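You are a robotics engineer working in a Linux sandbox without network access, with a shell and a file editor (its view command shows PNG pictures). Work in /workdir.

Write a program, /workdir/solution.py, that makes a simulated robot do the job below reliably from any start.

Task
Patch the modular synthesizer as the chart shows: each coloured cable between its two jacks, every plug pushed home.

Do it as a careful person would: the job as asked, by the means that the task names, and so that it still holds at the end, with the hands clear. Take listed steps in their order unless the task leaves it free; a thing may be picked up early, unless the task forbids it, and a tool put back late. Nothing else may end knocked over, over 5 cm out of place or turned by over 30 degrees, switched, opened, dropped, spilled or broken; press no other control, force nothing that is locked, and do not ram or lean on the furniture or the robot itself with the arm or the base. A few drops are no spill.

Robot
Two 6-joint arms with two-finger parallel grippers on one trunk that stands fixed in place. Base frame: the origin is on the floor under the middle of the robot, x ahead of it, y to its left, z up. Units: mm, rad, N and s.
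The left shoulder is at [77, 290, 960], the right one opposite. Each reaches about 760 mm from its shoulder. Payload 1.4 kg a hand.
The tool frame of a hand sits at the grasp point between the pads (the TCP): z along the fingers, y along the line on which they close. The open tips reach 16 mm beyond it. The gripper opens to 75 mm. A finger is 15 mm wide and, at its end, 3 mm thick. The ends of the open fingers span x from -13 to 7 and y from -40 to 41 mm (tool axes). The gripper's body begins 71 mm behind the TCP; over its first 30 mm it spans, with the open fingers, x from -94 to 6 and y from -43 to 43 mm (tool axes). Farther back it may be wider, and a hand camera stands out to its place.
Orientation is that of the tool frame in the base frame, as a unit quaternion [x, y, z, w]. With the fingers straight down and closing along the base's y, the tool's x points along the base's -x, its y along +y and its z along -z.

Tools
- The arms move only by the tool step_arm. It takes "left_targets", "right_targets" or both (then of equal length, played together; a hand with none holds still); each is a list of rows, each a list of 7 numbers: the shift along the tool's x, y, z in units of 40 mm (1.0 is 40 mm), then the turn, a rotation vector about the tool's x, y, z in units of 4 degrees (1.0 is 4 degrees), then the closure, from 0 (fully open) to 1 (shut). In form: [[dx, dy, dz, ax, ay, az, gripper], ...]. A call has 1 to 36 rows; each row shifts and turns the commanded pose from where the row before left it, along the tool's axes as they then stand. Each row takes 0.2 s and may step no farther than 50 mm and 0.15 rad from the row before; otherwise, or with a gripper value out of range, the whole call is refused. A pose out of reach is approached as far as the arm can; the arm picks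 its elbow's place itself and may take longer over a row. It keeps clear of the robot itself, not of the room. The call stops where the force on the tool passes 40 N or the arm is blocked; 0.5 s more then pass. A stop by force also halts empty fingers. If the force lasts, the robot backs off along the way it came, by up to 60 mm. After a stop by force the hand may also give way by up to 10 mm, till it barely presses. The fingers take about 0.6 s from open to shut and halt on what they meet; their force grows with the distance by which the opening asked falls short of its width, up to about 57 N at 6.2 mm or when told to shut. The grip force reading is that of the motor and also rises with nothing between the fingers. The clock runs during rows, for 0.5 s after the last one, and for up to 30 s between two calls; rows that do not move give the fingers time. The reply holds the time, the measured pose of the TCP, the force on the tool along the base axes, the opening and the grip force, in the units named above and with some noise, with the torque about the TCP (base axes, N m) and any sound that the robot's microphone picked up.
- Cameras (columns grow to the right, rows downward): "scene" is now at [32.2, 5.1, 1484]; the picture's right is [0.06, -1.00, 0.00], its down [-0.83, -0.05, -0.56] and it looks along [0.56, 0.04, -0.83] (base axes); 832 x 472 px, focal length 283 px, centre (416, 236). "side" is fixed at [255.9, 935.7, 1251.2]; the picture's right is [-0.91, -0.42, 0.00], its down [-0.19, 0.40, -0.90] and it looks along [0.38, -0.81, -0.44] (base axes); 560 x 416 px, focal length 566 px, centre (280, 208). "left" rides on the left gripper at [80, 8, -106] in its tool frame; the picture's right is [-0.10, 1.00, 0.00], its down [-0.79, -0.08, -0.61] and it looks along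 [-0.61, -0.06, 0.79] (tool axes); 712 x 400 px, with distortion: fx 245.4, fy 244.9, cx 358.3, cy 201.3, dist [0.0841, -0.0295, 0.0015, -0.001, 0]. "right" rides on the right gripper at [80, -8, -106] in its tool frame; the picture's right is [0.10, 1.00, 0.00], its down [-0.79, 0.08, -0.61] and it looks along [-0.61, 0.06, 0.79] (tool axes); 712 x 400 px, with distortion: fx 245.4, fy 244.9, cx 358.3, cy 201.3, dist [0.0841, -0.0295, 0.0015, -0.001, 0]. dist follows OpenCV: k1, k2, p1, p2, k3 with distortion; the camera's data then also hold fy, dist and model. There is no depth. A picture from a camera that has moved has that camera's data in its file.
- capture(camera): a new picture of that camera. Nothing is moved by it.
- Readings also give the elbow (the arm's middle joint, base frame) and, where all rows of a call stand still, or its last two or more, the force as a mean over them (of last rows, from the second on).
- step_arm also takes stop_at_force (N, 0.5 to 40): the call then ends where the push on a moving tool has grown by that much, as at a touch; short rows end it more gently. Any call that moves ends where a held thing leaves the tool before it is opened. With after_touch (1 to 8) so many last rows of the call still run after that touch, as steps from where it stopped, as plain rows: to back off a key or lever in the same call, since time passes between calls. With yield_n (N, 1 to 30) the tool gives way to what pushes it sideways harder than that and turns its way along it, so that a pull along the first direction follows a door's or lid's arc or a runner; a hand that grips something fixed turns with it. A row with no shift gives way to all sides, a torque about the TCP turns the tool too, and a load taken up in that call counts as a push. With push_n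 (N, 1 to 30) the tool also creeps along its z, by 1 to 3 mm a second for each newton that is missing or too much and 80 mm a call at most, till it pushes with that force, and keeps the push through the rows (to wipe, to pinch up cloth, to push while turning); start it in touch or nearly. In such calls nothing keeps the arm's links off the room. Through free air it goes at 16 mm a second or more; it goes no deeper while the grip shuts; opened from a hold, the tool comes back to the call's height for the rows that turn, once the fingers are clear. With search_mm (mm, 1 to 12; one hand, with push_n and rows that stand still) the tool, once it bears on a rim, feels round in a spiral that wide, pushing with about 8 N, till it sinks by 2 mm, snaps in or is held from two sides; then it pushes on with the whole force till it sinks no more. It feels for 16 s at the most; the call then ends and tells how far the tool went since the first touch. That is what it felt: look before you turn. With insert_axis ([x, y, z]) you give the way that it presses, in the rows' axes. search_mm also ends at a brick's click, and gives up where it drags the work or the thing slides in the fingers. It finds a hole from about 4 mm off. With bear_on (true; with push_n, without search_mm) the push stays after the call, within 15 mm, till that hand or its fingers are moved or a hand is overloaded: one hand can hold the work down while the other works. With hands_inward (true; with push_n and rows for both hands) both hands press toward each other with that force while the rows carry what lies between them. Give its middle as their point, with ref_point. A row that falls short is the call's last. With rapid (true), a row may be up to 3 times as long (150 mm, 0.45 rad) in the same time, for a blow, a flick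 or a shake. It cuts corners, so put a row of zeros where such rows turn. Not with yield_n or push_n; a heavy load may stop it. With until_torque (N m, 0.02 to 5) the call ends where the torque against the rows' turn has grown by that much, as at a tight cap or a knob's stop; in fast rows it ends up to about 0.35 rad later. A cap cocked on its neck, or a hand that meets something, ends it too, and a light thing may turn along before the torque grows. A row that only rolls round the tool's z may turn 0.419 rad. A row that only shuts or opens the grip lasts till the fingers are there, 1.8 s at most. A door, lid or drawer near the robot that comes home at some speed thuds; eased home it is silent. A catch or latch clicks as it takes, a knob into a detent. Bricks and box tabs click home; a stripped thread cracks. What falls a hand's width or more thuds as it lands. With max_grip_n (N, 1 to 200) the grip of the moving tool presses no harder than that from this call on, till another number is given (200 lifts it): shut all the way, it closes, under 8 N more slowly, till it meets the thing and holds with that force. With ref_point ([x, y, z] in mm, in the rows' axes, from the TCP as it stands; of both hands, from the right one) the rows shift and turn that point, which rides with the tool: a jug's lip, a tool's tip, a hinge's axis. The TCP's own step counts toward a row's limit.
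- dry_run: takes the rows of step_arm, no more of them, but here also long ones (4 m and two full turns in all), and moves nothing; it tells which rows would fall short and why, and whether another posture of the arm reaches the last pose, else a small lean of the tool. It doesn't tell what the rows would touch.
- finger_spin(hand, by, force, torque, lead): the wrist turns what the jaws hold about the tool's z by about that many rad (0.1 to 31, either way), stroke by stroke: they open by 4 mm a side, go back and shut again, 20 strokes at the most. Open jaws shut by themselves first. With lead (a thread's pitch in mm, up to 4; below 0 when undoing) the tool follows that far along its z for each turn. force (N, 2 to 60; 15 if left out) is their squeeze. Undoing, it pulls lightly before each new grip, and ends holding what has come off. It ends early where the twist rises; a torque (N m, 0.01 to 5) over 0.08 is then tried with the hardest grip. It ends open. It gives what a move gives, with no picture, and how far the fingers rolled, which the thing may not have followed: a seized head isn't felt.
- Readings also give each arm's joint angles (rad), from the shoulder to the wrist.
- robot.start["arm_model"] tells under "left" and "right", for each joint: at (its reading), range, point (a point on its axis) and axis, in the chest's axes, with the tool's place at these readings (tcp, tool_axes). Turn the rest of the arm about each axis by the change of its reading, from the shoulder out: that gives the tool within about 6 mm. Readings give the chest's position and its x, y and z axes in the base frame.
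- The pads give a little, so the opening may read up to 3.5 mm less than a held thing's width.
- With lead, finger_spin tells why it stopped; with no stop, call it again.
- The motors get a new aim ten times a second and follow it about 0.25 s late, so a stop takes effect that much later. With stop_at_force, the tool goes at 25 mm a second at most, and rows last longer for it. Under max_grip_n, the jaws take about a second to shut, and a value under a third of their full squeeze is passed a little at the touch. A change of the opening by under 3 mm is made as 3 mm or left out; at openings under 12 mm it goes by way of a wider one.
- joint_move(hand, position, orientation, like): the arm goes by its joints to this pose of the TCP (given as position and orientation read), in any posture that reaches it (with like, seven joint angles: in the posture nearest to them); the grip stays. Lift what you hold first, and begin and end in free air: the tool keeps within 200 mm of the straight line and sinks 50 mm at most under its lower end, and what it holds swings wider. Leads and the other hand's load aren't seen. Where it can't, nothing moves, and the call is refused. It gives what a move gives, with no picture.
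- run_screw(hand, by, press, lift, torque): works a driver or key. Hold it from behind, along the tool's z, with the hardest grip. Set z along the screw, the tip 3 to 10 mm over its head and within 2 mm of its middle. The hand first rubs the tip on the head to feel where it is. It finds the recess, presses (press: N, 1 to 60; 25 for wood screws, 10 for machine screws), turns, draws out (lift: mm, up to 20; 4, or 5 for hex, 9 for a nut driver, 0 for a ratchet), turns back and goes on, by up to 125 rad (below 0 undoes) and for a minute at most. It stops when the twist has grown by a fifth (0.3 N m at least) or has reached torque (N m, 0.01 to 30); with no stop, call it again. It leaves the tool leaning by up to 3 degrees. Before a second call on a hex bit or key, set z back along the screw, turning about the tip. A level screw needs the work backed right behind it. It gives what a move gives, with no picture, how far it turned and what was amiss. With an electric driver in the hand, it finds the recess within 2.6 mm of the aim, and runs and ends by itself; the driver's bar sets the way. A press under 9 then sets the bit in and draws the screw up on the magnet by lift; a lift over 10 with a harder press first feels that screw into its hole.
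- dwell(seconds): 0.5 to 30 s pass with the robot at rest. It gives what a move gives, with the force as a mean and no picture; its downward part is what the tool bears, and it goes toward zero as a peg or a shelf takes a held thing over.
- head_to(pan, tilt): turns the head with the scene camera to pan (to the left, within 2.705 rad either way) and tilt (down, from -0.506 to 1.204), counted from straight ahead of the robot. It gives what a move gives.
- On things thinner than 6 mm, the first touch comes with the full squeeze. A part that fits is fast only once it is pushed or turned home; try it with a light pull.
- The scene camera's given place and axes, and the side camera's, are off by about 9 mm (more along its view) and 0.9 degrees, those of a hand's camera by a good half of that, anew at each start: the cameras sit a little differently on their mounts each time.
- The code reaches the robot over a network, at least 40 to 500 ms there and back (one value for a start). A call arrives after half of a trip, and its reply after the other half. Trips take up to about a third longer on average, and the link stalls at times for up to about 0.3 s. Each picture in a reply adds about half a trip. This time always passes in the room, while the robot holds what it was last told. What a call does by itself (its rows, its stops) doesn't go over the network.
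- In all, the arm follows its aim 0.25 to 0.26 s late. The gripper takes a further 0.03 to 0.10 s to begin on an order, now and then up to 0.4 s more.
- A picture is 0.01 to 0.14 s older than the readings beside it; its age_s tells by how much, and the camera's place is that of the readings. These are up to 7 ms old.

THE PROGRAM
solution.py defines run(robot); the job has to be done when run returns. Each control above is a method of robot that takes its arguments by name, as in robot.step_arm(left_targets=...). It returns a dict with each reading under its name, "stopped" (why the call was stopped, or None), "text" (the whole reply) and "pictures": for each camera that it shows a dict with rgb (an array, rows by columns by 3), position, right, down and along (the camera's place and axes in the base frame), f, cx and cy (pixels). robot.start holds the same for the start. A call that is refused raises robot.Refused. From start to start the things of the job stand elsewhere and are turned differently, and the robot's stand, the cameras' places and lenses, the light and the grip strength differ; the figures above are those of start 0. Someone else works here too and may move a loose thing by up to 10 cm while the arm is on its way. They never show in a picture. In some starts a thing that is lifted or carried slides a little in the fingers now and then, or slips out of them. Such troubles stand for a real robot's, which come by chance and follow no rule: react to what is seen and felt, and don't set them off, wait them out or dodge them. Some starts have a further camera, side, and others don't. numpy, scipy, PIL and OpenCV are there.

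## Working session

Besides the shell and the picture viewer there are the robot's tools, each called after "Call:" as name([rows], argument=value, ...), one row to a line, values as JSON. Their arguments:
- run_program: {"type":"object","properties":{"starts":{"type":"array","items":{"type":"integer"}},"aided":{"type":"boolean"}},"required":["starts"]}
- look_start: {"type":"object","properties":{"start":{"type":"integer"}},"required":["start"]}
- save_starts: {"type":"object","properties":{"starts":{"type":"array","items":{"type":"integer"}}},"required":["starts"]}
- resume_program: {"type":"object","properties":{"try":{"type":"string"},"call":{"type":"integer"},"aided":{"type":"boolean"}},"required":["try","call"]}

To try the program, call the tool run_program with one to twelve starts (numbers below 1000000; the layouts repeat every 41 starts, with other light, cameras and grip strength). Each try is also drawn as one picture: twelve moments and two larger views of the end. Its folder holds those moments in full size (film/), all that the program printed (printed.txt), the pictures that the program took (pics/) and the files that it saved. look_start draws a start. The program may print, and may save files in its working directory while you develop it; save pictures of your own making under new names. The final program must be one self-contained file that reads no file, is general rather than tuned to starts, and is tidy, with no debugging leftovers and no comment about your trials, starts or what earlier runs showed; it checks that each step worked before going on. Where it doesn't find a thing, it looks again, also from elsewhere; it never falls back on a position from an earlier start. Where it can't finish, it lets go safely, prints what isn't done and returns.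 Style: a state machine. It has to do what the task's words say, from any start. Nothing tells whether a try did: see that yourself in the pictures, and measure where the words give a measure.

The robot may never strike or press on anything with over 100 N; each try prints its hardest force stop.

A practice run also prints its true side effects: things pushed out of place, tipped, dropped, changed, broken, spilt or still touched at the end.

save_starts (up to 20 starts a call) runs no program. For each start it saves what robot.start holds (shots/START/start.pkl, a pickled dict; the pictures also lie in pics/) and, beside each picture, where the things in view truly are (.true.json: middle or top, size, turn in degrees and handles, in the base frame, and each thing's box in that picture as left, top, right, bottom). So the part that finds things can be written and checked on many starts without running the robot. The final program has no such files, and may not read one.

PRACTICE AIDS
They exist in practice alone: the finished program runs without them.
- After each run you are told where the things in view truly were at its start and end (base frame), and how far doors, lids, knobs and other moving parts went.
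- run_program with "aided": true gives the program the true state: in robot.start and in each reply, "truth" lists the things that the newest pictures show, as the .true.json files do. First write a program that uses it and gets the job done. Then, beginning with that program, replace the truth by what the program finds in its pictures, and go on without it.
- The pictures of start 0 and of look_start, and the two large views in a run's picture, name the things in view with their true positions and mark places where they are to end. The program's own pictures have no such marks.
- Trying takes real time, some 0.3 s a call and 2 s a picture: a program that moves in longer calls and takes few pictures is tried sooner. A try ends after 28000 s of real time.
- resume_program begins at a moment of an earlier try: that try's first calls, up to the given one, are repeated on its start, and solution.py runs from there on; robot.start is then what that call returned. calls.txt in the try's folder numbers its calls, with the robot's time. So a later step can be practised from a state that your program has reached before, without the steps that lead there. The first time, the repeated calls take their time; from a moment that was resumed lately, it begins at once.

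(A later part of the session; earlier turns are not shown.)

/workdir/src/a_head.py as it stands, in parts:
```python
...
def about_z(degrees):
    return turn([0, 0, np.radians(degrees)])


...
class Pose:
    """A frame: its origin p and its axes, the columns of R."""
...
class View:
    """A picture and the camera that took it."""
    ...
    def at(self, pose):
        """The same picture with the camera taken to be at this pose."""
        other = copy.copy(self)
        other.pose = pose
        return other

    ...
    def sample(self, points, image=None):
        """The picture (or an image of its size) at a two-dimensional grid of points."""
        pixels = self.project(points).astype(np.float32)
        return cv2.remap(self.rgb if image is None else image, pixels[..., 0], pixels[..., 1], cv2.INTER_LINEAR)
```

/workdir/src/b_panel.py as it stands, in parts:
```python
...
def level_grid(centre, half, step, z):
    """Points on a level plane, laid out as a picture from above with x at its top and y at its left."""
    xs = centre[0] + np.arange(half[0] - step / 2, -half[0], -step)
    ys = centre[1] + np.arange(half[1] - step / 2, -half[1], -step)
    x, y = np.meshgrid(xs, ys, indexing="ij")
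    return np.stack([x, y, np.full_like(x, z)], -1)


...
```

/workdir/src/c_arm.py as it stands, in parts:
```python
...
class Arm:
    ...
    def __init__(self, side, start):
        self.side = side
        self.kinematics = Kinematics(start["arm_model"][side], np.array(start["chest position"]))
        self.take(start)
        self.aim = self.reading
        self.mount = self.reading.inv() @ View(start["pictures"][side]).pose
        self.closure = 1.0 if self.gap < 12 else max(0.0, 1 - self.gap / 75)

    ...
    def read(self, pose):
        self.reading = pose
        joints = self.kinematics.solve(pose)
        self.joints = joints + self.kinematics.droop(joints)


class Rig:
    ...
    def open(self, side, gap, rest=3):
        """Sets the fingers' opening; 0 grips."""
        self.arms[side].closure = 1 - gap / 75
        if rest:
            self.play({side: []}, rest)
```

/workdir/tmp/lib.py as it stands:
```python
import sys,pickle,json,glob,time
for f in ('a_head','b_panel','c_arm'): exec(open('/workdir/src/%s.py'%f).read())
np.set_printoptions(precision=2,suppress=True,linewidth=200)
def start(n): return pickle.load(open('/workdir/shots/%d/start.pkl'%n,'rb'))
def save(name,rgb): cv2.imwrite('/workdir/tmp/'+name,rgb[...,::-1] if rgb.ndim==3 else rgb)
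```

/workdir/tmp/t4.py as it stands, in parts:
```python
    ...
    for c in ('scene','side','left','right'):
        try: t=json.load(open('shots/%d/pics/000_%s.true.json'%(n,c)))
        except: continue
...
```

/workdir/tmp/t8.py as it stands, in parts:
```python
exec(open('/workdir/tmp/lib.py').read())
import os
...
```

View /workdir/tmp/a.png

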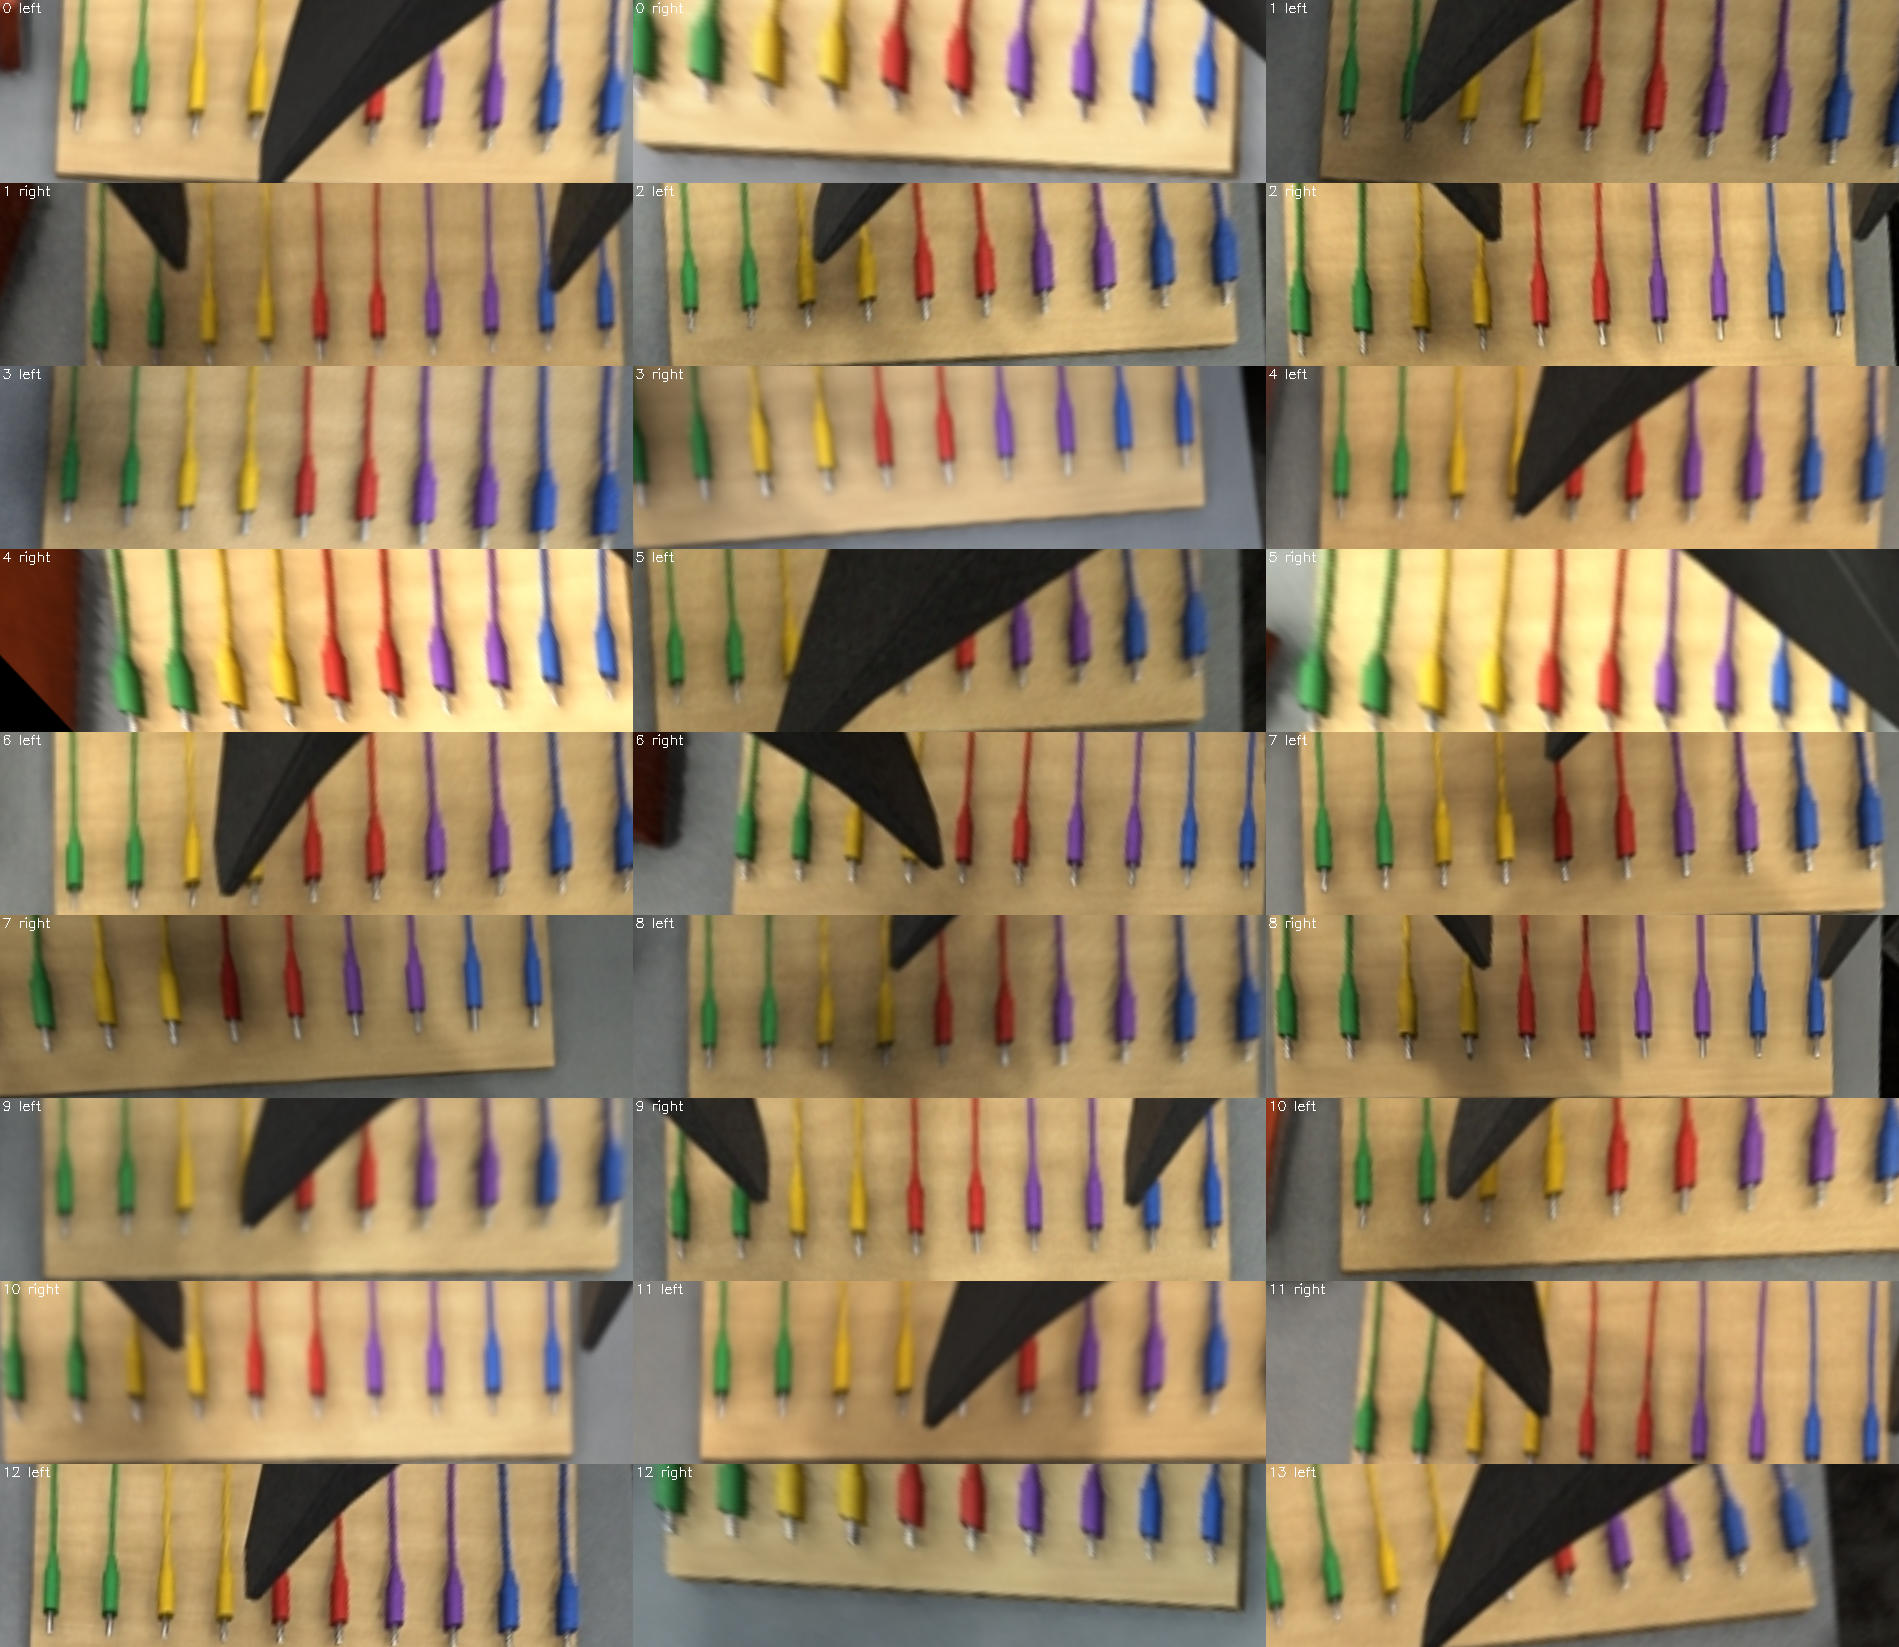

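```bash
cd /workdir && cat > tmp/t9.py <<'E'
exec(open('/workdir/tmp/lib.py').read())
H=np.zeros((600,1440,3));
for n in range(40):
    s=start(n)
    for c in ('left','right'):
        tr=json.load(open('shots/%d/pics/000_%s.true.json'%(n,c)));tr=tr if isinstance(tr,list) else tr['things']
        P=[t for t in tr if 'plug' in t['name']]
        v=View(s['pictures'][c]);C=np.mean([t['centre'] for t in P],0)
        F=Pose([C[0],C[1],754],about_z(P[0]['yaw']+90))
        im=v.sample(F(level_grid((0,0),(35,190),1,0))).astype(np.float32)
        hsv=cv2.cvtColor(im,cv2.COLOR_RGB2HSV);sat=(im.max(2)-im.min(2))/(im.max(2)+10)
        np.add.at(H,((599*(1-sat)).astype(int),((hsv[...,0]+30)%360*4).astype(int)%1440),1)
H=cv2.GaussianBlur(H,(0,0),2);im=(255*np.clip(np.log1p(H*10)/5,0,1)).astype(np.uint8)
for h in range(-30,330,15): im[::4,(h+30)*4]=(255,255,0);cv2.putText(im,str(h),((h+30)*4,12),0,.4,(255,255,0))
for k in range(1,10): im[k*60,::4]=(255,255,0);cv2.putText(im,'%.1f'%(1-k/10),(0,k*60),0,.4,(255,255,0))
save('a.png',im)
E
python3 tmp/t9.py
```

```text
(no output)
```

View /workdir/tmp/a.png

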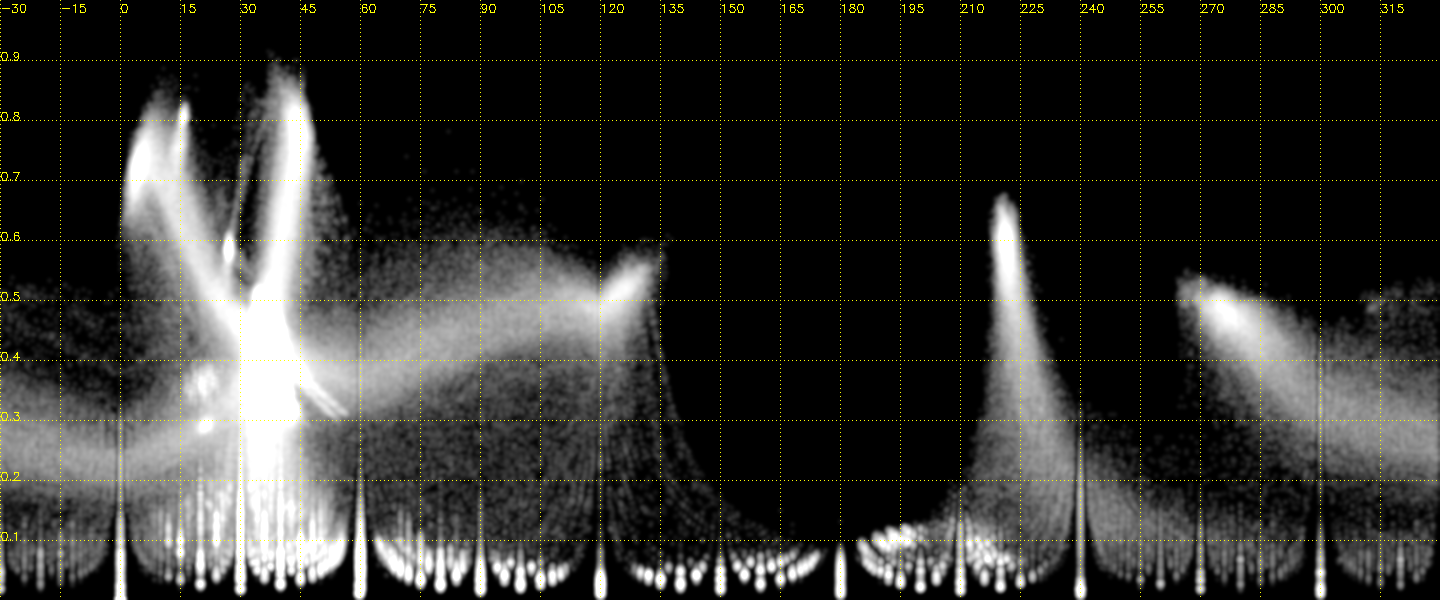

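```bash
cd /workdir; ls; ls src tmp; cat src/a_head.py src/b_panel.py
```

```text
pics
runs
shots
solution.py
src
start0
tmp
src:
a_head.py
b_panel.py
c_arm.py

tmp:
a.png
b.png
base0.py
base1.py
c_arm_old.py
cal1.py
cal2.py
cal3.py
ex.py
ex_cal.py
ex_geo.py
ex_ins.py
ik.py
kin.py
lib.py
mont.py
rect_l0.png
rect_l1.png
rect_l2.png
rect_l3.png
st1.py
st2.py
stat.py
t1.py
t2.py
t3.py
t4.py
t5.py
t6.py
t7.py
t8.py
t9.py
import copy

import cv2
import numpy as np
from scipy.optimize import least_squares
from scipy.spatial.transform import Rotation

# ---------------------------------------------------------------- geometry

UP = np.array([0.0, 0.0, 1.0])


def turn(vector):
    """The rotation matrix of a rotation vector (rad)."""
    return cv2.Rodrigues(np.asarray(vector, float))[0]


def turn_vector(matrix):
    return Rotation.from_matrix(matrix).as_rotvec()


def about_x(degrees):
    return turn([np.radians(degrees), 0, 0])


def about_y(degrees):
    return turn([0, np.radians(degrees), 0])


def about_z(degrees):
    return turn([0, 0, np.radians(degrees)])


def unit(vector):
    vector = np.asarray(vector, float)
    return vector / np.maximum(np.linalg.norm(vector, axis=-1, keepdims=True), 1e-9)


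def norm(vector):
    return float(np.linalg.norm(vector))


def heading(vector):
    return float(np.degrees(np.arctan2(vector[1], vector[0])))


def wrap(degrees):
    return (degrees + 180.0) % 360.0 - 180.0


class Pose:
    """A frame: its origin p and its axes, the columns of R."""

    def __init__(self, p=(0, 0, 0), R=None):
        self.p = np.array(p, float)
        self.R = np.eye(3) if R is None else np.array(R, float)

    def __matmul__(self, other):
        return Pose(self.R @ other.p + self.p, self.R @ other.R)

    def __call__(self, points):
        return np.asarray(points, float) @ self.R.T + self.p

    def inv(self):
        return Pose(-self.R.T @ self.p, self.R.T)

    def shifted(self, shift):
        return Pose(self.p + shift, self.R)

    def nudged(self, twist):
        """Shifted by twist[:3] and turned about its own origin by twist[3:]."""
        return Pose(self.p + twist[:3], turn(twist[3:]) @ self.R)

    def minus(self, other):
        """The twist that nudges other onto this pose."""
        return np.r_[self.p - other.p, turn_vector(self.R @ other.R.T)]


def hand_axes(yaw, forward, sideways=0.0):
    """Tool axes with the fingers down, then leaned forward and sideways and turned by yaw (degrees)."""
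    return about_z(yaw) @ about_x(sideways) @ about_y(-forward) @ np.diag([-1.0, 1.0, -1.0])


class View:
    """A picture and the camera that took it."""

    def __init__(self, picture):
        self.rgb = np.ascontiguousarray(picture["rgb"], np.uint8)
        self.height, self.width = self.rgb.shape[:2]
        self.focal = np.array([picture["f"], picture.get("fy", picture["f"])], float)
        self.centre = np.array([picture["cx"], picture["cy"]], float)
        self.dist = np.array(picture.get("dist", np.zeros(5)), float)
        u, _, vt = np.linalg.svd(np.column_stack([picture[k] for k in ("right", "down", "along")]))
        self.pose = Pose(picture["position"], u @ vt)

    def at(self, pose):
        """The same picture with the camera taken to be at this pose."""
        other = copy.copy(self)
        other.pose = pose
        return other

    def _distort(self, x, y):
        k1, k2, p1, p2, k3 = self.dist
        r2 = np.minimum(x * x + y * y, 3.2)
        radial = 1 + r2 * (k1 + r2 * (k2 + r2 * k3))
        return (x * radial + 2 * p1 * x * y + p2 * (r2 + 2 * x * x),
                y * radial + p1 * (r2 + 2 * y * y) + 2 * p2 * x * y)

    def project(self, points):
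        local = (np.asarray(points, float) - self.pose.p) @ self.pose.R
        depth = np.maximum(local[..., 2], 1.0)
        pixels = np.stack(self._distort(local[..., 0] / depth, local[..., 1] / depth), -1)
        return np.where(local[..., 2:] > 1.0, pixels * self.focal + self.centre, -1e4)

    def rays(self, pixels):
        seen = (np.asarray(pixels, float) - self.centre) / self.focal
        x, y = seen[..., 0], seen[..., 1]
        for _ in range(6):
            dx, dy = self._distort(x, y)
            x, y = x + (seen[..., 0] - dx), y + (seen[..., 1] - dy)
        return unit(np.stack([x, y, np.ones_like(x)], -1)) @ self.pose.R.T

    def on_level(self, pixels, z):
        """Where the rays through these pixels meet the level plane at height z."""
        rays = self.rays(pixels)
        reach = (z - self.pose.p[2]) / np.minimum(rays[..., 2], -1e-3)
        return self.pose.p + rays * reach[..., None]

    def shows(self, pixels, margin=0):
        u, v = pixels[..., 0], pixels[..., 1]
        return (u >= margin) & (v >= margin) & (u < self.width - margin) & (v < self.height - margin)

    def sample(self, points, image=None):
        """The picture (or an image of its size) at a two-dimensional grid of points."""
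        pixels = self.project(points).astype(np.float32)
        return cv2.remap(self.rgb if image is None else image, pixels[..., 0], pixels[..., 1], cv2.INTER_LINEAR)


# ---------------------------------------------------------------- the synthesizer's panel
# Panel frame: origin in the middle of the panel's face, x toward its knobs, y to the left, z up.

PANEL_Z = 788.0
MODULES = {"STEPS": ("PITCH", "GATE", "CLOCK"), "OSCILLATOR": ("PITCH", "RAMP", "PULSE"),
           "FILTER": ("INPUT", "OUTPUT", "CUTOFF"), "ENVELOPE": ("GATE", "OUTPUT", "INVERT"),
           "VOLUME": ("INPUT", "OUTPUT", "LEVEL")}
MODULE_Y = 132.0 - 66.0 * np.arange(5)
JACKS = {f"{module} {label}": np.array([x, middle + dy, 0.0])
         for (module, labels), middle in zip(MODULES.items(), MODULE_Y)
         for label, (x, dy) in zip(labels, ((-50.0, 16.5), (-50.0, -16.5), (-8.0, 0.0)))}
KNOBS = np.array([[36.0, y, 0.0] for y in MODULE_Y])
LANDMARKS = np.array(list(JACKS.values()) + [[x, y, 0.0] for x in (-70.0, 70.0) for y in MODULE_Y[1:] + 33])
DRAWING_SCALE = 4.0
DRAWING_HALF = np.array([100.0, 200.0])


def draw_panel():
    """The panel as seen from above, its knob side at the top."""
    image = np.full((*(2 * DRAWING_SCALE * DRAWING_HALF).astype(int), 3), 120, np.uint8)

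    def fixed(x, y):
        return tuple(int(round(16 * ((half - v) * DRAWING_SCALE - 0.5))) for half, v in zip(DRAWING_HALF[::-1], (y, x)))

    def box(x0, y0, x1, y1, colour):
        cv2.rectangle(image, fixed(x0, y0), fixed(x1, y1), colour, -1, cv2.LINE_AA, 4)

    def disc(x, y, radius, grey):
        cv2.circle(image, fixed(x, y), int(16 * DRAWING_SCALE * radius), (grey,) * 3, -1, cv2.LINE_AA, 4)

    def write(x, y, text, width, height):
        canvas = np.zeros((60, 60 * len(text)), np.uint8)
        cv2.putText(canvas, text, (5, 50), cv2.FONT_HERSHEY_SIMPLEX, 1.6, 255, 5)
        left, top, w, h = cv2.boundingRect(canvas)
        size = (int(width * DRAWING_SCALE), int(height * DRAWING_SCALE))
        ink = cv2.resize(canvas[top:top + h, left:left + w], size, interpolation=cv2.INTER_AREA)[..., None] / 255.0
        u, v = (int(round(c / 16 - s / 2 + 0.5)) for c, s in zip(fixed(x, y), size))
        area = image[v:v + size[1], u:u + size[0]]
        area[:] = area * (1 - ink) + 60 * ink

    box(-100, 165, -75, -165, (50, 50, 50))
    for side in (1, -1):
        box(-78, 165 * side, 78, 179 * side, (170, 60, 30))
    for index, (module, y) in enumerate(zip(MODULES, MODULE_Y)):
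        box(-75, y + 33, 75, y - 33, (226, 216, 186) if index % 2 else (215, 215, 218))
        write(62.5, y, module, min(5.9 * len(module) + 4, 54), 6.5)
        disc(36, y, 10, 35)
        for dx in (-71.2, 71.2):
            disc(dx, y + 27, 2, 150)
            disc(dx, y - 27, 2, 150)
    for y in MODULE_Y[1:] + 33:
        box(-75, y + 0.15, 75, y - 0.15, (90, 90, 90))
    for name, (x, y, _) in JACKS.items():
        label = name.split()[1]
        write(x - 12.6, y, label, min(5.5 * len(label) - 1.3 * label.count("I") ** 0.5 * 2, 27.7), 5.2)
        for radius, grey in ((6.2, 115), (3.0, 170), (2.0, 25)):
            disc(x, y, radius, grey)
    return image


PANEL_DRAWING = draw_panel()
PANEL_GREY = cv2.cvtColor(PANEL_DRAWING, cv2.COLOR_RGB2GRAY).astype(np.float32)


def level_grid(centre, half, step, z):
    """Points on a level plane, laid out as a picture from above with x at its top and y at its left."""
    xs = centre[0] + np.arange(half[0] - step / 2, -half[0], -step)
    ys = centre[1] + np.arange(half[1] - step / 2, -half[1], -step)
    x, y = np.meshgrid(xs, ys, indexing="ij")
    return np.stack([x, y, np.full_like(x, z)], -1)


def search_panel(view, guess, turns):
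    """Where the panel lies near a guess, turned from it by one of `turns`, and how well it matches (0 to 1)."""
    def features(rgb):
        light = np.log(rgb.astype(np.float32) + 12)
        return np.dstack([light.mean(2), 1.5 * (light[..., 0] - light[..., 1]), light[..., 1] - light[..., 2]])

    step = 2.5
    drawing = cv2.resize(PANEL_DRAWING, None, fx=0.1, fy=0.1, interpolation=cv2.INTER_AREA)[9:-9, 8:-8]
    drawing = features(cv2.GaussianBlur(drawing, (0, 0), 0.7))
    grid = level_grid((0, 0), (300, 460), step, 0.0)
    best = (-1.0, None)
    for yaw in turns:
        frame = guess @ Pose(R=about_z(yaw))
        scores = cv2.matchTemplate(features(view.sample(frame(grid))), drawing, cv2.TM_CCOEFF_NORMED)
        _, score, _, (u, v) = cv2.minMaxLoc(scores)
        if score > best[0]:
            corner = grid[v, u] - [(drawing.shape[0] - 1) * step / 2, (drawing.shape[1] - 1) * step / 2, 0]
            best = (score, Pose(frame(corner), frame.R))
    return best[1], best[0]


def peak(scores):
    """The place of the highest score, to a fraction of a cell, and that score."""
    _, top, _, (u, v) = cv2.minMaxLoc(scores)
    place = np.array([u, v], float)
    for axis, (line, i) in enumerate(((scores[v], u), (scores[:, u], v))):
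        if 0 < i < len(line) - 1:
            place[axis] += 0.5 * (line[i + 1] - line[i - 1]) / max(2 * top - line[i - 1] - line[i + 1], 1e-6)
    return place, top


def landmark_scores(view, grey, radius):
    """For each landmark in view (the view is in the panel frame): its expected pixel and its match at each shift."""
    pad = 2 * radius + 40
    padded = cv2.copyMakeBorder(grey, pad, pad, pad, pad, cv2.BORDER_REPLICATE)
    found = []
    for mark in LANDMARKS:
        pixel = view.project(mark)
        corners = view.project(mark + np.array([[9, 12, 0], [9, -12, 0], [-9, 12, 0], [-9, -12, 0]]))
        if not view.shows(pixel, 6 - radius // 2) or corners.min() < -1e3:
            continue
        half = np.clip(np.abs(corners - pixel).max(0), 4, 24).astype(int)
        middle = np.round(pixel).astype(int)
        u, v = np.meshgrid(*(m + (np.arange(3 * (2 * h + 1)) - 3 * h - 1) / 3 for m, h in zip(middle, half)))
        spots = ((DRAWING_HALF - view.on_level(np.stack([u, v], -1), 0.0)[..., :2]) * DRAWING_SCALE - 0.5)
        spots = spots.astype(np.float32)
        patch = cv2.remap(PANEL_GREY, spots[..., 1], spots[..., 0], cv2.INTER_LINEAR, borderMode=cv2.BORDER_REPLICATE)
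        patch = cv2.GaussianBlur(patch, (0, 0), 2.2)[1::3, 1::3]
        low, high = middle - half - radius + pad, middle + half + radius + pad + 1
        window = padded[low[1]:high[1], low[0]:high[0]]
        found.append((mark, pixel, cv2.matchTemplate(window, patch, cv2.TM_CCOEFF_NORMED)))
    return found


def fit_camera(view, expected, root, marks, pixels):
    """The camera pose that puts the marks at these pixels; `root` is a root of its covariance about `expected`."""
    def misfit(z):
        miss = (view.at(expected.nudged(root @ z)).project(marks) - pixels) / 0.3
        length = np.linalg.norm(miss, axis=1, keepdims=True) + 1e-9
        return np.r_[(miss * np.sqrt(4 * np.log1p(length ** 2 / 4)) / length).ravel(), z]

    start = np.linalg.solve(root, view.pose.minus(expected))
    return expected.nudged(root @ least_squares(misfit, start, max_nfev=15).x)


def likely_cameras(view, grey, root):
    """The few camera poses, drawn from the expected spread, at which the landmarks match best."""
    def shifts(marks):
        return np.stack([view.at(view.pose.nudged(0.1 * column)).project(marks) - view.project(marks)
                         for column in root.T], -1) / 0.1

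    inside = LANDMARKS[view.shows(view.project(LANDMARKS))]
    if len(inside) < 4:
        return []
    radius = int(np.clip(3 * np.median(np.linalg.norm(shifts(inside), axis=2).max(1)), 6, 70))
    found = landmark_scores(view, grey, radius)
    slopes = shifts(np.array([mark for mark, _, _ in found]))
    random = np.random.default_rng(0)
    draws = 1.3 * random.normal(size=(12000, 6))
    for share in (0.1, 0.05, 0.025):
        slop = np.ones((2 * int(share * radius + 1) + 1,) * 2, np.uint8)
        total = -0.01 * np.sum(draws ** 2, axis=1)
        for slope, (_, _, scores) in zip(slopes, found):
            u, v = np.clip(np.round(slope @ draws.T).astype(int) + radius, 0, 2 * radius)
            total += cv2.dilate(np.maximum(scores - 0.3, 0) ** 2, slop)[v, u]
        best = draws[np.argsort(-total)[:300]]
        draws = np.repeat(best, 30, axis=0) + 2 * share * random.normal(size=(9000, 6))
    chosen = []
    for draw in best:
        if len(chosen) < 3 and all(np.abs(slopes @ (draw - other)).max() > 8 for other in chosen):
            chosen.append(draw)
    return [view.pose.nudged(root @ draw) for draw in chosen]


def track_panel(view, covariance):
    """Finds the landmarks in a view given in the panel frame. Returns those that fit and their pixels."""
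    grey = cv2.cvtColor(view.rgb, cv2.COLOR_RGB2GRAY).astype(np.float32)
    root = np.linalg.cholesky(covariance + np.diag([1, 1, 1, 2e-5, 2e-5, 2e-5]))
    best = (0.0, [], [])
    for pose in likely_cameras(view, grey, root):
        for reach in (6, 3):
            found = [(mark, pixel, *peak(scores)) for mark, pixel, scores in landmark_scores(view.at(pose), grey, reach)]
            found = [(mark, pixel + place - reach, score) for mark, pixel, place, score in found if score > 0.55]
            if len(found) < 4:
                break
            marks, pixels, scores = map(np.array, zip(*found))
            pose = fit_camera(view.at(pose), view.pose, root, marks, pixels)
        else:
            good = np.linalg.norm(view.at(pose).project(marks) - pixels, axis=1) < 1.0
            best = max(best, (np.sum(scores[good] - 0.45), marks[good], pixels[good]), key=lambda entry: entry[0])
    return best[1:]
```

```bash
cd /workdir; cat src/c_arm.py; cat tmp/lib.py; cat tmp/st1.py; cat tmp/st2.py
```

```text
# ---------------------------------------------------------------- arms

class Kinematics:
    """The six turning joints of one arm: swivel, shoulder, elbow, wrist pitch, wrist yaw and roll."""

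    def __init__(self, model, chest):
        self.used = [i for i, axis in enumerate(model["axis"]) if norm(axis) > 0.5]
        self.home = np.array(model["at"], float)[self.used]
        self.limits = np.array(model["range"], float)[self.used]
        self.points = np.array(model["point"], float)[self.used] + chest
        self.axes = unit(np.array(model["axis"], float)[self.used])
        u, _, vt = np.linalg.svd(np.array(model["tool_axes"], float).T)
        self.tool = Pose(np.array(model["tcp"]) + chest, u @ vt)
        # The arm is laid out straight ahead with its fingers down; solve() counts from there.
        self.ahead = np.array([0.0, *self.home[1:4], np.pi / 2, 0.0])
        fingers = self.chain(self.ahead)[0].R[:, 2]
        self.ahead[3] += np.arctan2(fingers[0], -fingers[2])
        tool, points, axes = self.chain(self.ahead)
        wrist = points[4] + axes[4] * ((points[5] - points[4]) @ axes[4])
        self.wrist = tool.inv()(wrist)
        self.signs = np.sign([axes[0, 2], 1, 1, 1, axes[4, 0], axes[5, 2]])
        corners = [complex(p[0] - points[0, 0], -p[2]) for p in (*points[1:4], wrist)]
        self.shoulder, self.links = corners[0], np.diff(corners)
        self.limits[2, 0] = np.angle(self.links[0] / self.links[1]) + self.ahead[2] + 0.3

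    def chain(self, joints):
        """The tool's pose, and each joint's point and axis."""
        R, p = np.eye(3), np.zeros(3)
        points, axes = np.empty((6, 3)), np.empty((6, 3))
        for i in range(6):
            points[i], axes[i] = R @ self.points[i] + p, R @ self.axes[i]
            step = turn(axes[i] * (joints[i] - self.home[i]))
            R, p = step @ R, step @ (p - points[i]) + points[i]
        return Pose(p, R) @ self.tool, points, axes

    def forward(self, joints):
        return self.chain(joints)[0]

    def solve(self, goal):
        """The joint angles for a tool pose; spare() tells whether the arm can take them."""
        wrist = goal(self.wrist) - [*self.points[0, :2], 0]
        swivel = np.arctan2(wrist[1], wrist[0])
        R = turn([0, 0, -swivel]) @ goal.R
        yaw, pitch, roll = np.arcsin(R[1, 2]), np.arctan2(-R[0, 2], -R[2, 2]), np.arctan2(-R[1, 0], R[1, 1])
        span = complex(np.hypot(*wrist[:2]), -wrist[2]) - self.links[2] * np.exp(1j * pitch) - self.shoulder
        upper, fore = np.abs(self.links[:2])
        cosine = (abs(span) ** 2 - upper ** 2 - fore ** 2) / (2 * upper * fore)
        bend = np.arccos(np.clip(cosine, -1, 1)) - max(cosine - 1, 0)
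        shoulder = np.angle(span / (upper + fore * np.exp(1j * bend)) / self.links[0])
        elbow = bend - np.angle(self.links[1] / self.links[0])
        return self.ahead + self.signs * [swivel, shoulder, elbow, pitch - shoulder - elbow, yaw, roll]

    def spare(self, joints):
        """How far (rad) the joints are from the nearest limit; below 0 they are beyond it."""
        return float(min((joints - self.limits[:, 0]).min(), (self.limits[:, 1] - joints).min()))

    def droop(self, joints):
        """The turn that the hand's weight adds, unread, in the wrist's gears."""
        tool, points, axes = self.chain(joints)
        levers = np.sum(np.cross(tool([-40, 0, -100]) - points, -UP) * axes, axis=1)
        return np.array([0, 0, 0, 0.0055, 0.004, 0]) * np.tanh(levers / 15)


SIDES = ("left", "right")


class Calibration:
    """A Kalman filter over what the readings miss: the errors of both arms and the panel's place."""

    OFFSETS, PLAY, FOOT, MOUNT = slice(0, 6), slice(6, 12), slice(12, 14), slice(14, 20)
    ARM_SPREAD = np.r_[np.radians([1, 1, 1, 2.5, 2.5, 2.5]), 0.0012, 0.0012, 0.0012, 0.003, 0.003, 0.004,
                       np.radians([0.4, 0.4]), 5, 5, 5, np.radians([0.6, 0.6, 0.6])]
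    PANEL_SPREAD = np.array([15, 15, 0, 0, 0, np.radians(2)])
    PARTS = {"left": np.arange(0, 20), "right": np.arange(20, 40), "panel": np.arange(40, 46)}

    def __init__(self, arms):
        self.arms = arms
        self.state, self.covariance = np.zeros(46), np.eye(46)
        self.panel_guess = None

    def errors(self, side, state=None):
        return (self.state if state is None else state)[self.PARTS[side]] * self.ARM_SPREAD

    def foot(self, side, errors):
        pivot = self.arms[side].kinematics.points[0]
        lean = turn([*errors[self.FOOT], 0])
        return Pose(pivot - lean @ pivot, lean)

    def hand(self, side, joints, state=None):
        """The tool's true pose at these joint angles (readings with their droop)."""
        errors = self.errors(side, state)
        return self.foot(side, errors) @ self.arms[side].kinematics.forward(
            joints + errors[self.OFFSETS] + errors[self.PLAY])

    def mount(self, side, state=None):
        return self.arms[side].mount.nudged(self.errors(side, state)[self.MOUNT])

    def camera(self, side, joints, state=None):
        return self.hand(side, joints, state) @ self.mount(side, state)

    def joints(self, side, pose):
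        """The joint readings at which the tool truly has this pose."""
        errors, kinematics = self.errors(side), self.arms[side].kinematics
        true = kinematics.solve(self.foot(side, errors).inv() @ pose)
        return true - errors[self.OFFSETS] - errors[self.PLAY] - kinematics.droop(true)

    def panel(self, state=None):
        return self.panel_guess.nudged((self.state if state is None else state)[self.PARTS["panel"]] * self.PANEL_SPREAD)

    def loosen(self, indices, kept):
        self.state[indices] *= kept
        self.covariance[indices] *= kept
        self.covariance[:, indices] *= kept
        self.covariance[indices, indices] += 1 - kept ** 2

    def place_panel(self, guess):
        self.panel_guess = guess
        self.loosen(self.PARTS["panel"], 0.0)

    def moved(self, side, angle):
        self.loosen(self.PARTS[side][self.PLAY], np.exp(-angle / 0.5))

    def slopes(self, parts, function, state):
        """The derivative of a function of the state that depends on the named parts of it."""
        value = function(state)
        slopes = np.zeros((len(value), len(state)))
        for i in np.concatenate([self.PARTS[part] for part in parts]):
            slopes[:, i] = (function(state + 0.01 * (np.arange(len(state)) == i)) - value) / 0.01
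        return slopes

    def sight_panel(self, view):
        """Learns from the panel's landmarks in a hand's view. Returns how many of them were found."""
        def camera(state):
            return self.panel(state).inv() @ self.camera(view.side, view.joints, state)

        parts, expected = (view.side, "panel"), camera(self.state)
        slopes = self.slopes(parts, lambda state: camera(state).minus(expected), self.state)
        marks, pixels = track_panel(view.at(expected), slopes @ self.covariance @ slopes.T)
        if len(marks) < 6:
            return 0
        return len(marks) * self.learn(parts, lambda state: (view.at(camera(state)).project(marks) - pixels).ravel() / 0.4)

    def learn(self, parts, misfit, limit=40.0):
        """Takes in a measurement, given as its misfit (in standard deviations) for a state. Tells if it was credible."""
        information = np.linalg.inv(self.covariance)
        state = self.state.copy()
        for _ in range(3):
            slopes = self.slopes(parts, misfit, state)
            total = information + slopes.T @ slopes
            state -= np.linalg.solve(total, slopes.T @ misfit(state) + information @ (state - self.state))
        self.surprise = (state - self.state) @ information @ (state - self.state)
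        if self.surprise > limit:
            return False
        self.state, self.covariance = state, np.linalg.inv(total)
        return True


class Arm:
    """One arm's model, its last reading and what it was last told."""

    def __init__(self, side, start):
        self.side = side
        self.kinematics = Kinematics(start["arm_model"][side], np.array(start["chest position"]))
        self.take(start)
        self.aim = self.reading
        self.mount = self.reading.inv() @ View(start["pictures"][side]).pose
        self.closure = 1.0 if self.gap < 12 else max(0.0, 1 - self.gap / 75)

    def take(self, reply):
        self.read(Pose(reply[self.side + "_position"], Rotation.from_quat(reply[self.side + "_orientation"]).as_matrix()))
        self.gap = reply[self.side + "_finger_gap"]
        self.force = np.array(reply[self.side + "_force"], float)

    def read(self, pose):
        self.reading = pose
        joints = self.kinematics.solve(pose)
        self.joints = joints + self.kinematics.droop(joints)


class Rig:
    """Moves the two arms to true poses and takes pictures from true places."""

    def __init__(self, robot):
        self.robot = robot
        self.arms = {side: Arm(side, robot.start) for side in SIDES}
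        self.known = Calibration(self.arms)

    def pose(self, side):
        return self.known.hand(side, self.arms[side].joints)

    def spare(self, side, pose):
        return self.arms[side].kinematics.spare(self.known.joints(side, pose))

    def look(self, side):
        arm = self.arms[side]
        view = View(self.robot.capture(camera=side)["pictures"][side])
        arm.read(view.pose @ arm.mount.inv())
        view.side, view.joints = side, arm.joints
        return self.placed(view)

    def placed(self, view, state=None):
        """A hand's view, set where its camera truly was as far as that is known now."""
        return view.at(self.known.camera(view.side, view.joints, state))

    def play(self, paths, rest=0, **options):
        """Sends the arms along lists of commanded poses, all of one length, and then lets them rest."""
        rows = {}
        for side, path in paths.items():
            arm = self.arms[side]
            steps = [a.inv() @ b for a, b in zip([arm.aim] + path, path)] + [Pose()] * rest
            rows[side] = [[*map(float, step.p / 40), *map(float, np.degrees(turn_vector(step.R)) / 4), arm.closure]
                          for step in steps]
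        count = len(next(iter(rows.values())))
        size = -(-count // -(-count // 36))
        for first in range(0, count, size):
            reply = self.robot.step_arm(**{side + "_targets": rows[side][first:first + size] for side in rows}, **options)
            upset = reply["stopped"] or "out of reach" in reply["text"] or "push_n" in options
            for side, arm in self.arms.items():
                before = arm.joints
                arm.take(reply)
                self.known.moved(side, np.abs(arm.joints - before).max())
                if side in paths and upset:
                    arm.aim = arm.reading
                elif paths.get(side):
                    arm.aim = paths[side][min(first + size, len(paths[side])) - 1]
            if upset:
                break
        return reply

    def route(self, side, goal):
        """The way to a true pose, as a function from 0 to 1: a straight line wherever the arm can follow one."""
        kinematics, aim = self.arms[side].kinematics, self.arms[side].aim
        first, last = kinematics.solve(aim), self.known.joints(side, goal)
        end = kinematics.forward(last)

        def by_joints(u):
            return kinematics.forward(first + u * (last - first))

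        def straight(u):
            return Pose(aim.p + u * (end.p - aim.p), by_joints(u).R)

        room = min(kinematics.spare(first), kinematics.spare(last), 0.04) - 0.02
        fits = all(kinematics.spare(kinematics.solve(straight(u))) > room for u in np.linspace(0.1, 0.9, 7))
        return straight if fits else by_joints

    def move(self, goals, pace=40.0, rest=0, **options):
        """Moves the given hands together to true poses, by at most `pace` mm a row."""
        routes = {side: self.route(side, goal) for side, goal in goals.items()}
        count = 1
        for route in routes.values():
            poses = [route(u) for u in np.linspace(0, 1, 9)]
            steps = np.array([b.minus(a) for a, b in zip(poses, poses[1:])])
            count = max(count, 8 * np.linalg.norm(steps[:, :3], axis=1).max() / pace,
                        8 * np.linalg.norm(steps[:, 3:], axis=1).max() / 0.125)
        speeds = np.ones(int(np.ceil(count)))
        if pace > 10 and count > 1:
            speeds = np.r_[0.5, speeds[1:], 0.4, 0.1]
        shares = np.cumsum(speeds) / speeds.sum()
        return self.play({side: [route(u) for u in shares] for side, route in routes.items()}, rest, **options)

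    def settle(self, side, goal, within=0.8, tries=4):
        """Corrects for the joints' friction until the tool is at the goal's place. Returns the distance left."""
        arm = self.arms[side]
        for _ in range(tries):
            miss = goal.p - self.pose(side).p
            if norm(miss) < within or norm(miss) > 20:
                break
            self.play({side: [arm.aim.shifted(0.7 * miss)]}, rest=1)
        return norm(goal.p - self.pose(side).p)

    def open(self, side, gap, rest=3):
        """Sets the fingers' opening; 0 grips."""
        self.arms[side].closure = 1 - gap / 75
        if rest:
            self.play({side: []}, rest)


import sys,pickle,json,glob,time
for f in ('a_head','b_panel','c_arm'): exec(open('/workdir/src/%s.py'%f).read())
np.set_printoptions(precision=2,suppress=True,linewidth=200)
def start(n): return pickle.load(open('/workdir/shots/%d/start.pkl'%n,'rb'))
def save(name,rgb): cv2.imwrite('/workdir/tmp/'+name,rgb[...,::-1] if rgb.ndim==3 else rgb)
exec(open('/workdir/tmp/lib.py').read())
from scipy.spatial import cKDTree
s=start(0)
K={h:Kinematics(s['arm_model'][h],np.array([0,0,960.])) for h in ('left','right')}
def cloud(half,far=False):
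    P=[]
    for d in (0,5,10,20,30,40,50,60,70,78):
        if far and d<30: continue
        xm=-5-.7*d-(max(d-50,0)/28)**2*34;t=3+(d/78)**1.5*29
        for x in np.linspace(xm,7,2+int((7-xm)/10)):
            for y in (half,half+t): P+=[[x,y,16-d],[x,-y,16-d]]
    for x in np.linspace(-94,10,9):
        for y in np.linspace(-50,50,9):
            for z in (-66,-85,-101): P.append([x,y,z])
    for z in np.arange(-110,-230,-15):
        for a in np.arange(0,6.28,.6): P.append([-44+32*np.cos(a),32*np.sin(a),z])
    for x in range(-10,80,10): P.append([x,0,-120])
    for x in (72,88,104):
        for y in (-18,0,18):
            for z in (-100,-115,-130): P.append([x,y,z])
    return np.array(P,float)
def grasp(beta,along,depth):
    # tool pose in plug frame (z = pin direction, origin pin root); pin at beta from tool z toward tool x
    R=about_y(-beta);return Pose(np.array([0,0,along])-R@[0,0,depth],R)
def margin(k,q): return min((q-k.limits[:,0]).min(),(k.limits[:,1]-q).min(),(q[2]-.3)/2)
if __name__=='__main__':
  print('pin in tool',grasp(25,0,0).inv().R[:,2])
  for phi in (0,20,35):
    GR=grasp(90+phi,10,10);CR=cKDTree(GR(cloud(2)));CRf=cKDTree(GR(cloud(2,True)))
    for psi in (0,30,45,60,90,120,150,180):
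        line=[]
        for beta in (15,25,35,60,90,120):
            GL=Pose(R=about_z(psi))@grasp(beta,-14,8)
            line.append('%4.0f/%3.0f'%(CR.query(GL(cloud(12)))[0].min(),CRf.query(GL(cloud(12,True)))[0].min()))
        print(phi,psi,*line)
exec(open('/workdir/tmp/st1.py').read().split("if __name__")[0])
import itertools
CL=cloud(12)[::3]
for p in ([400,-50,900],[420,100,900],[440,220,900],[330,200,930]):
 for phi,betas in ((25,(25,)),(0,(25,)),(25,(25,60,90)),(25,(25,70,115))):
  GR=grasp(90+phi,10,10);res=[]
  for yaw,th,sd in itertools.product(range(0,121,15),range(20,101,10),(-40,-20,0,20,40)):
    R=hand_axes(yaw,th)@about_z(sd);Rp=R@GR.R.T;G=Pose(p,Rp)
    qr=K['right'].solve(G@GR);mr=K['right'].spare(qr)
    if mr<.1: continue
    for psi in ((-150,-120,-90,-60,60,90,120,150,180) if phi else (0,180,160,-160)):
      if len(betas)>1 and abs(psi)<90: continue
      Ts=[G@Pose(R=about_z(psi))@grasp(b,-14,8) for b in betas]
      ml=min(K['left'].spare(K['left'].solve(T)) for T in Ts)
      if ml<.05: continue
      res.append((round(min(ml,mr),2),yaw,th,sd,psi,Rp[:,2],Ts[0].R[:,2],Ts[0].R[:,0],int((G@GR)(CL)[:,2].min()-p[2]),int(min(T(CL)[:,2].min() for T in Ts)-p[2])))
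  res.sort(key=lambda r:-r[0]);print(p,phi,betas,len(res))
  for r in res[:4]: print('   ',*r)
```

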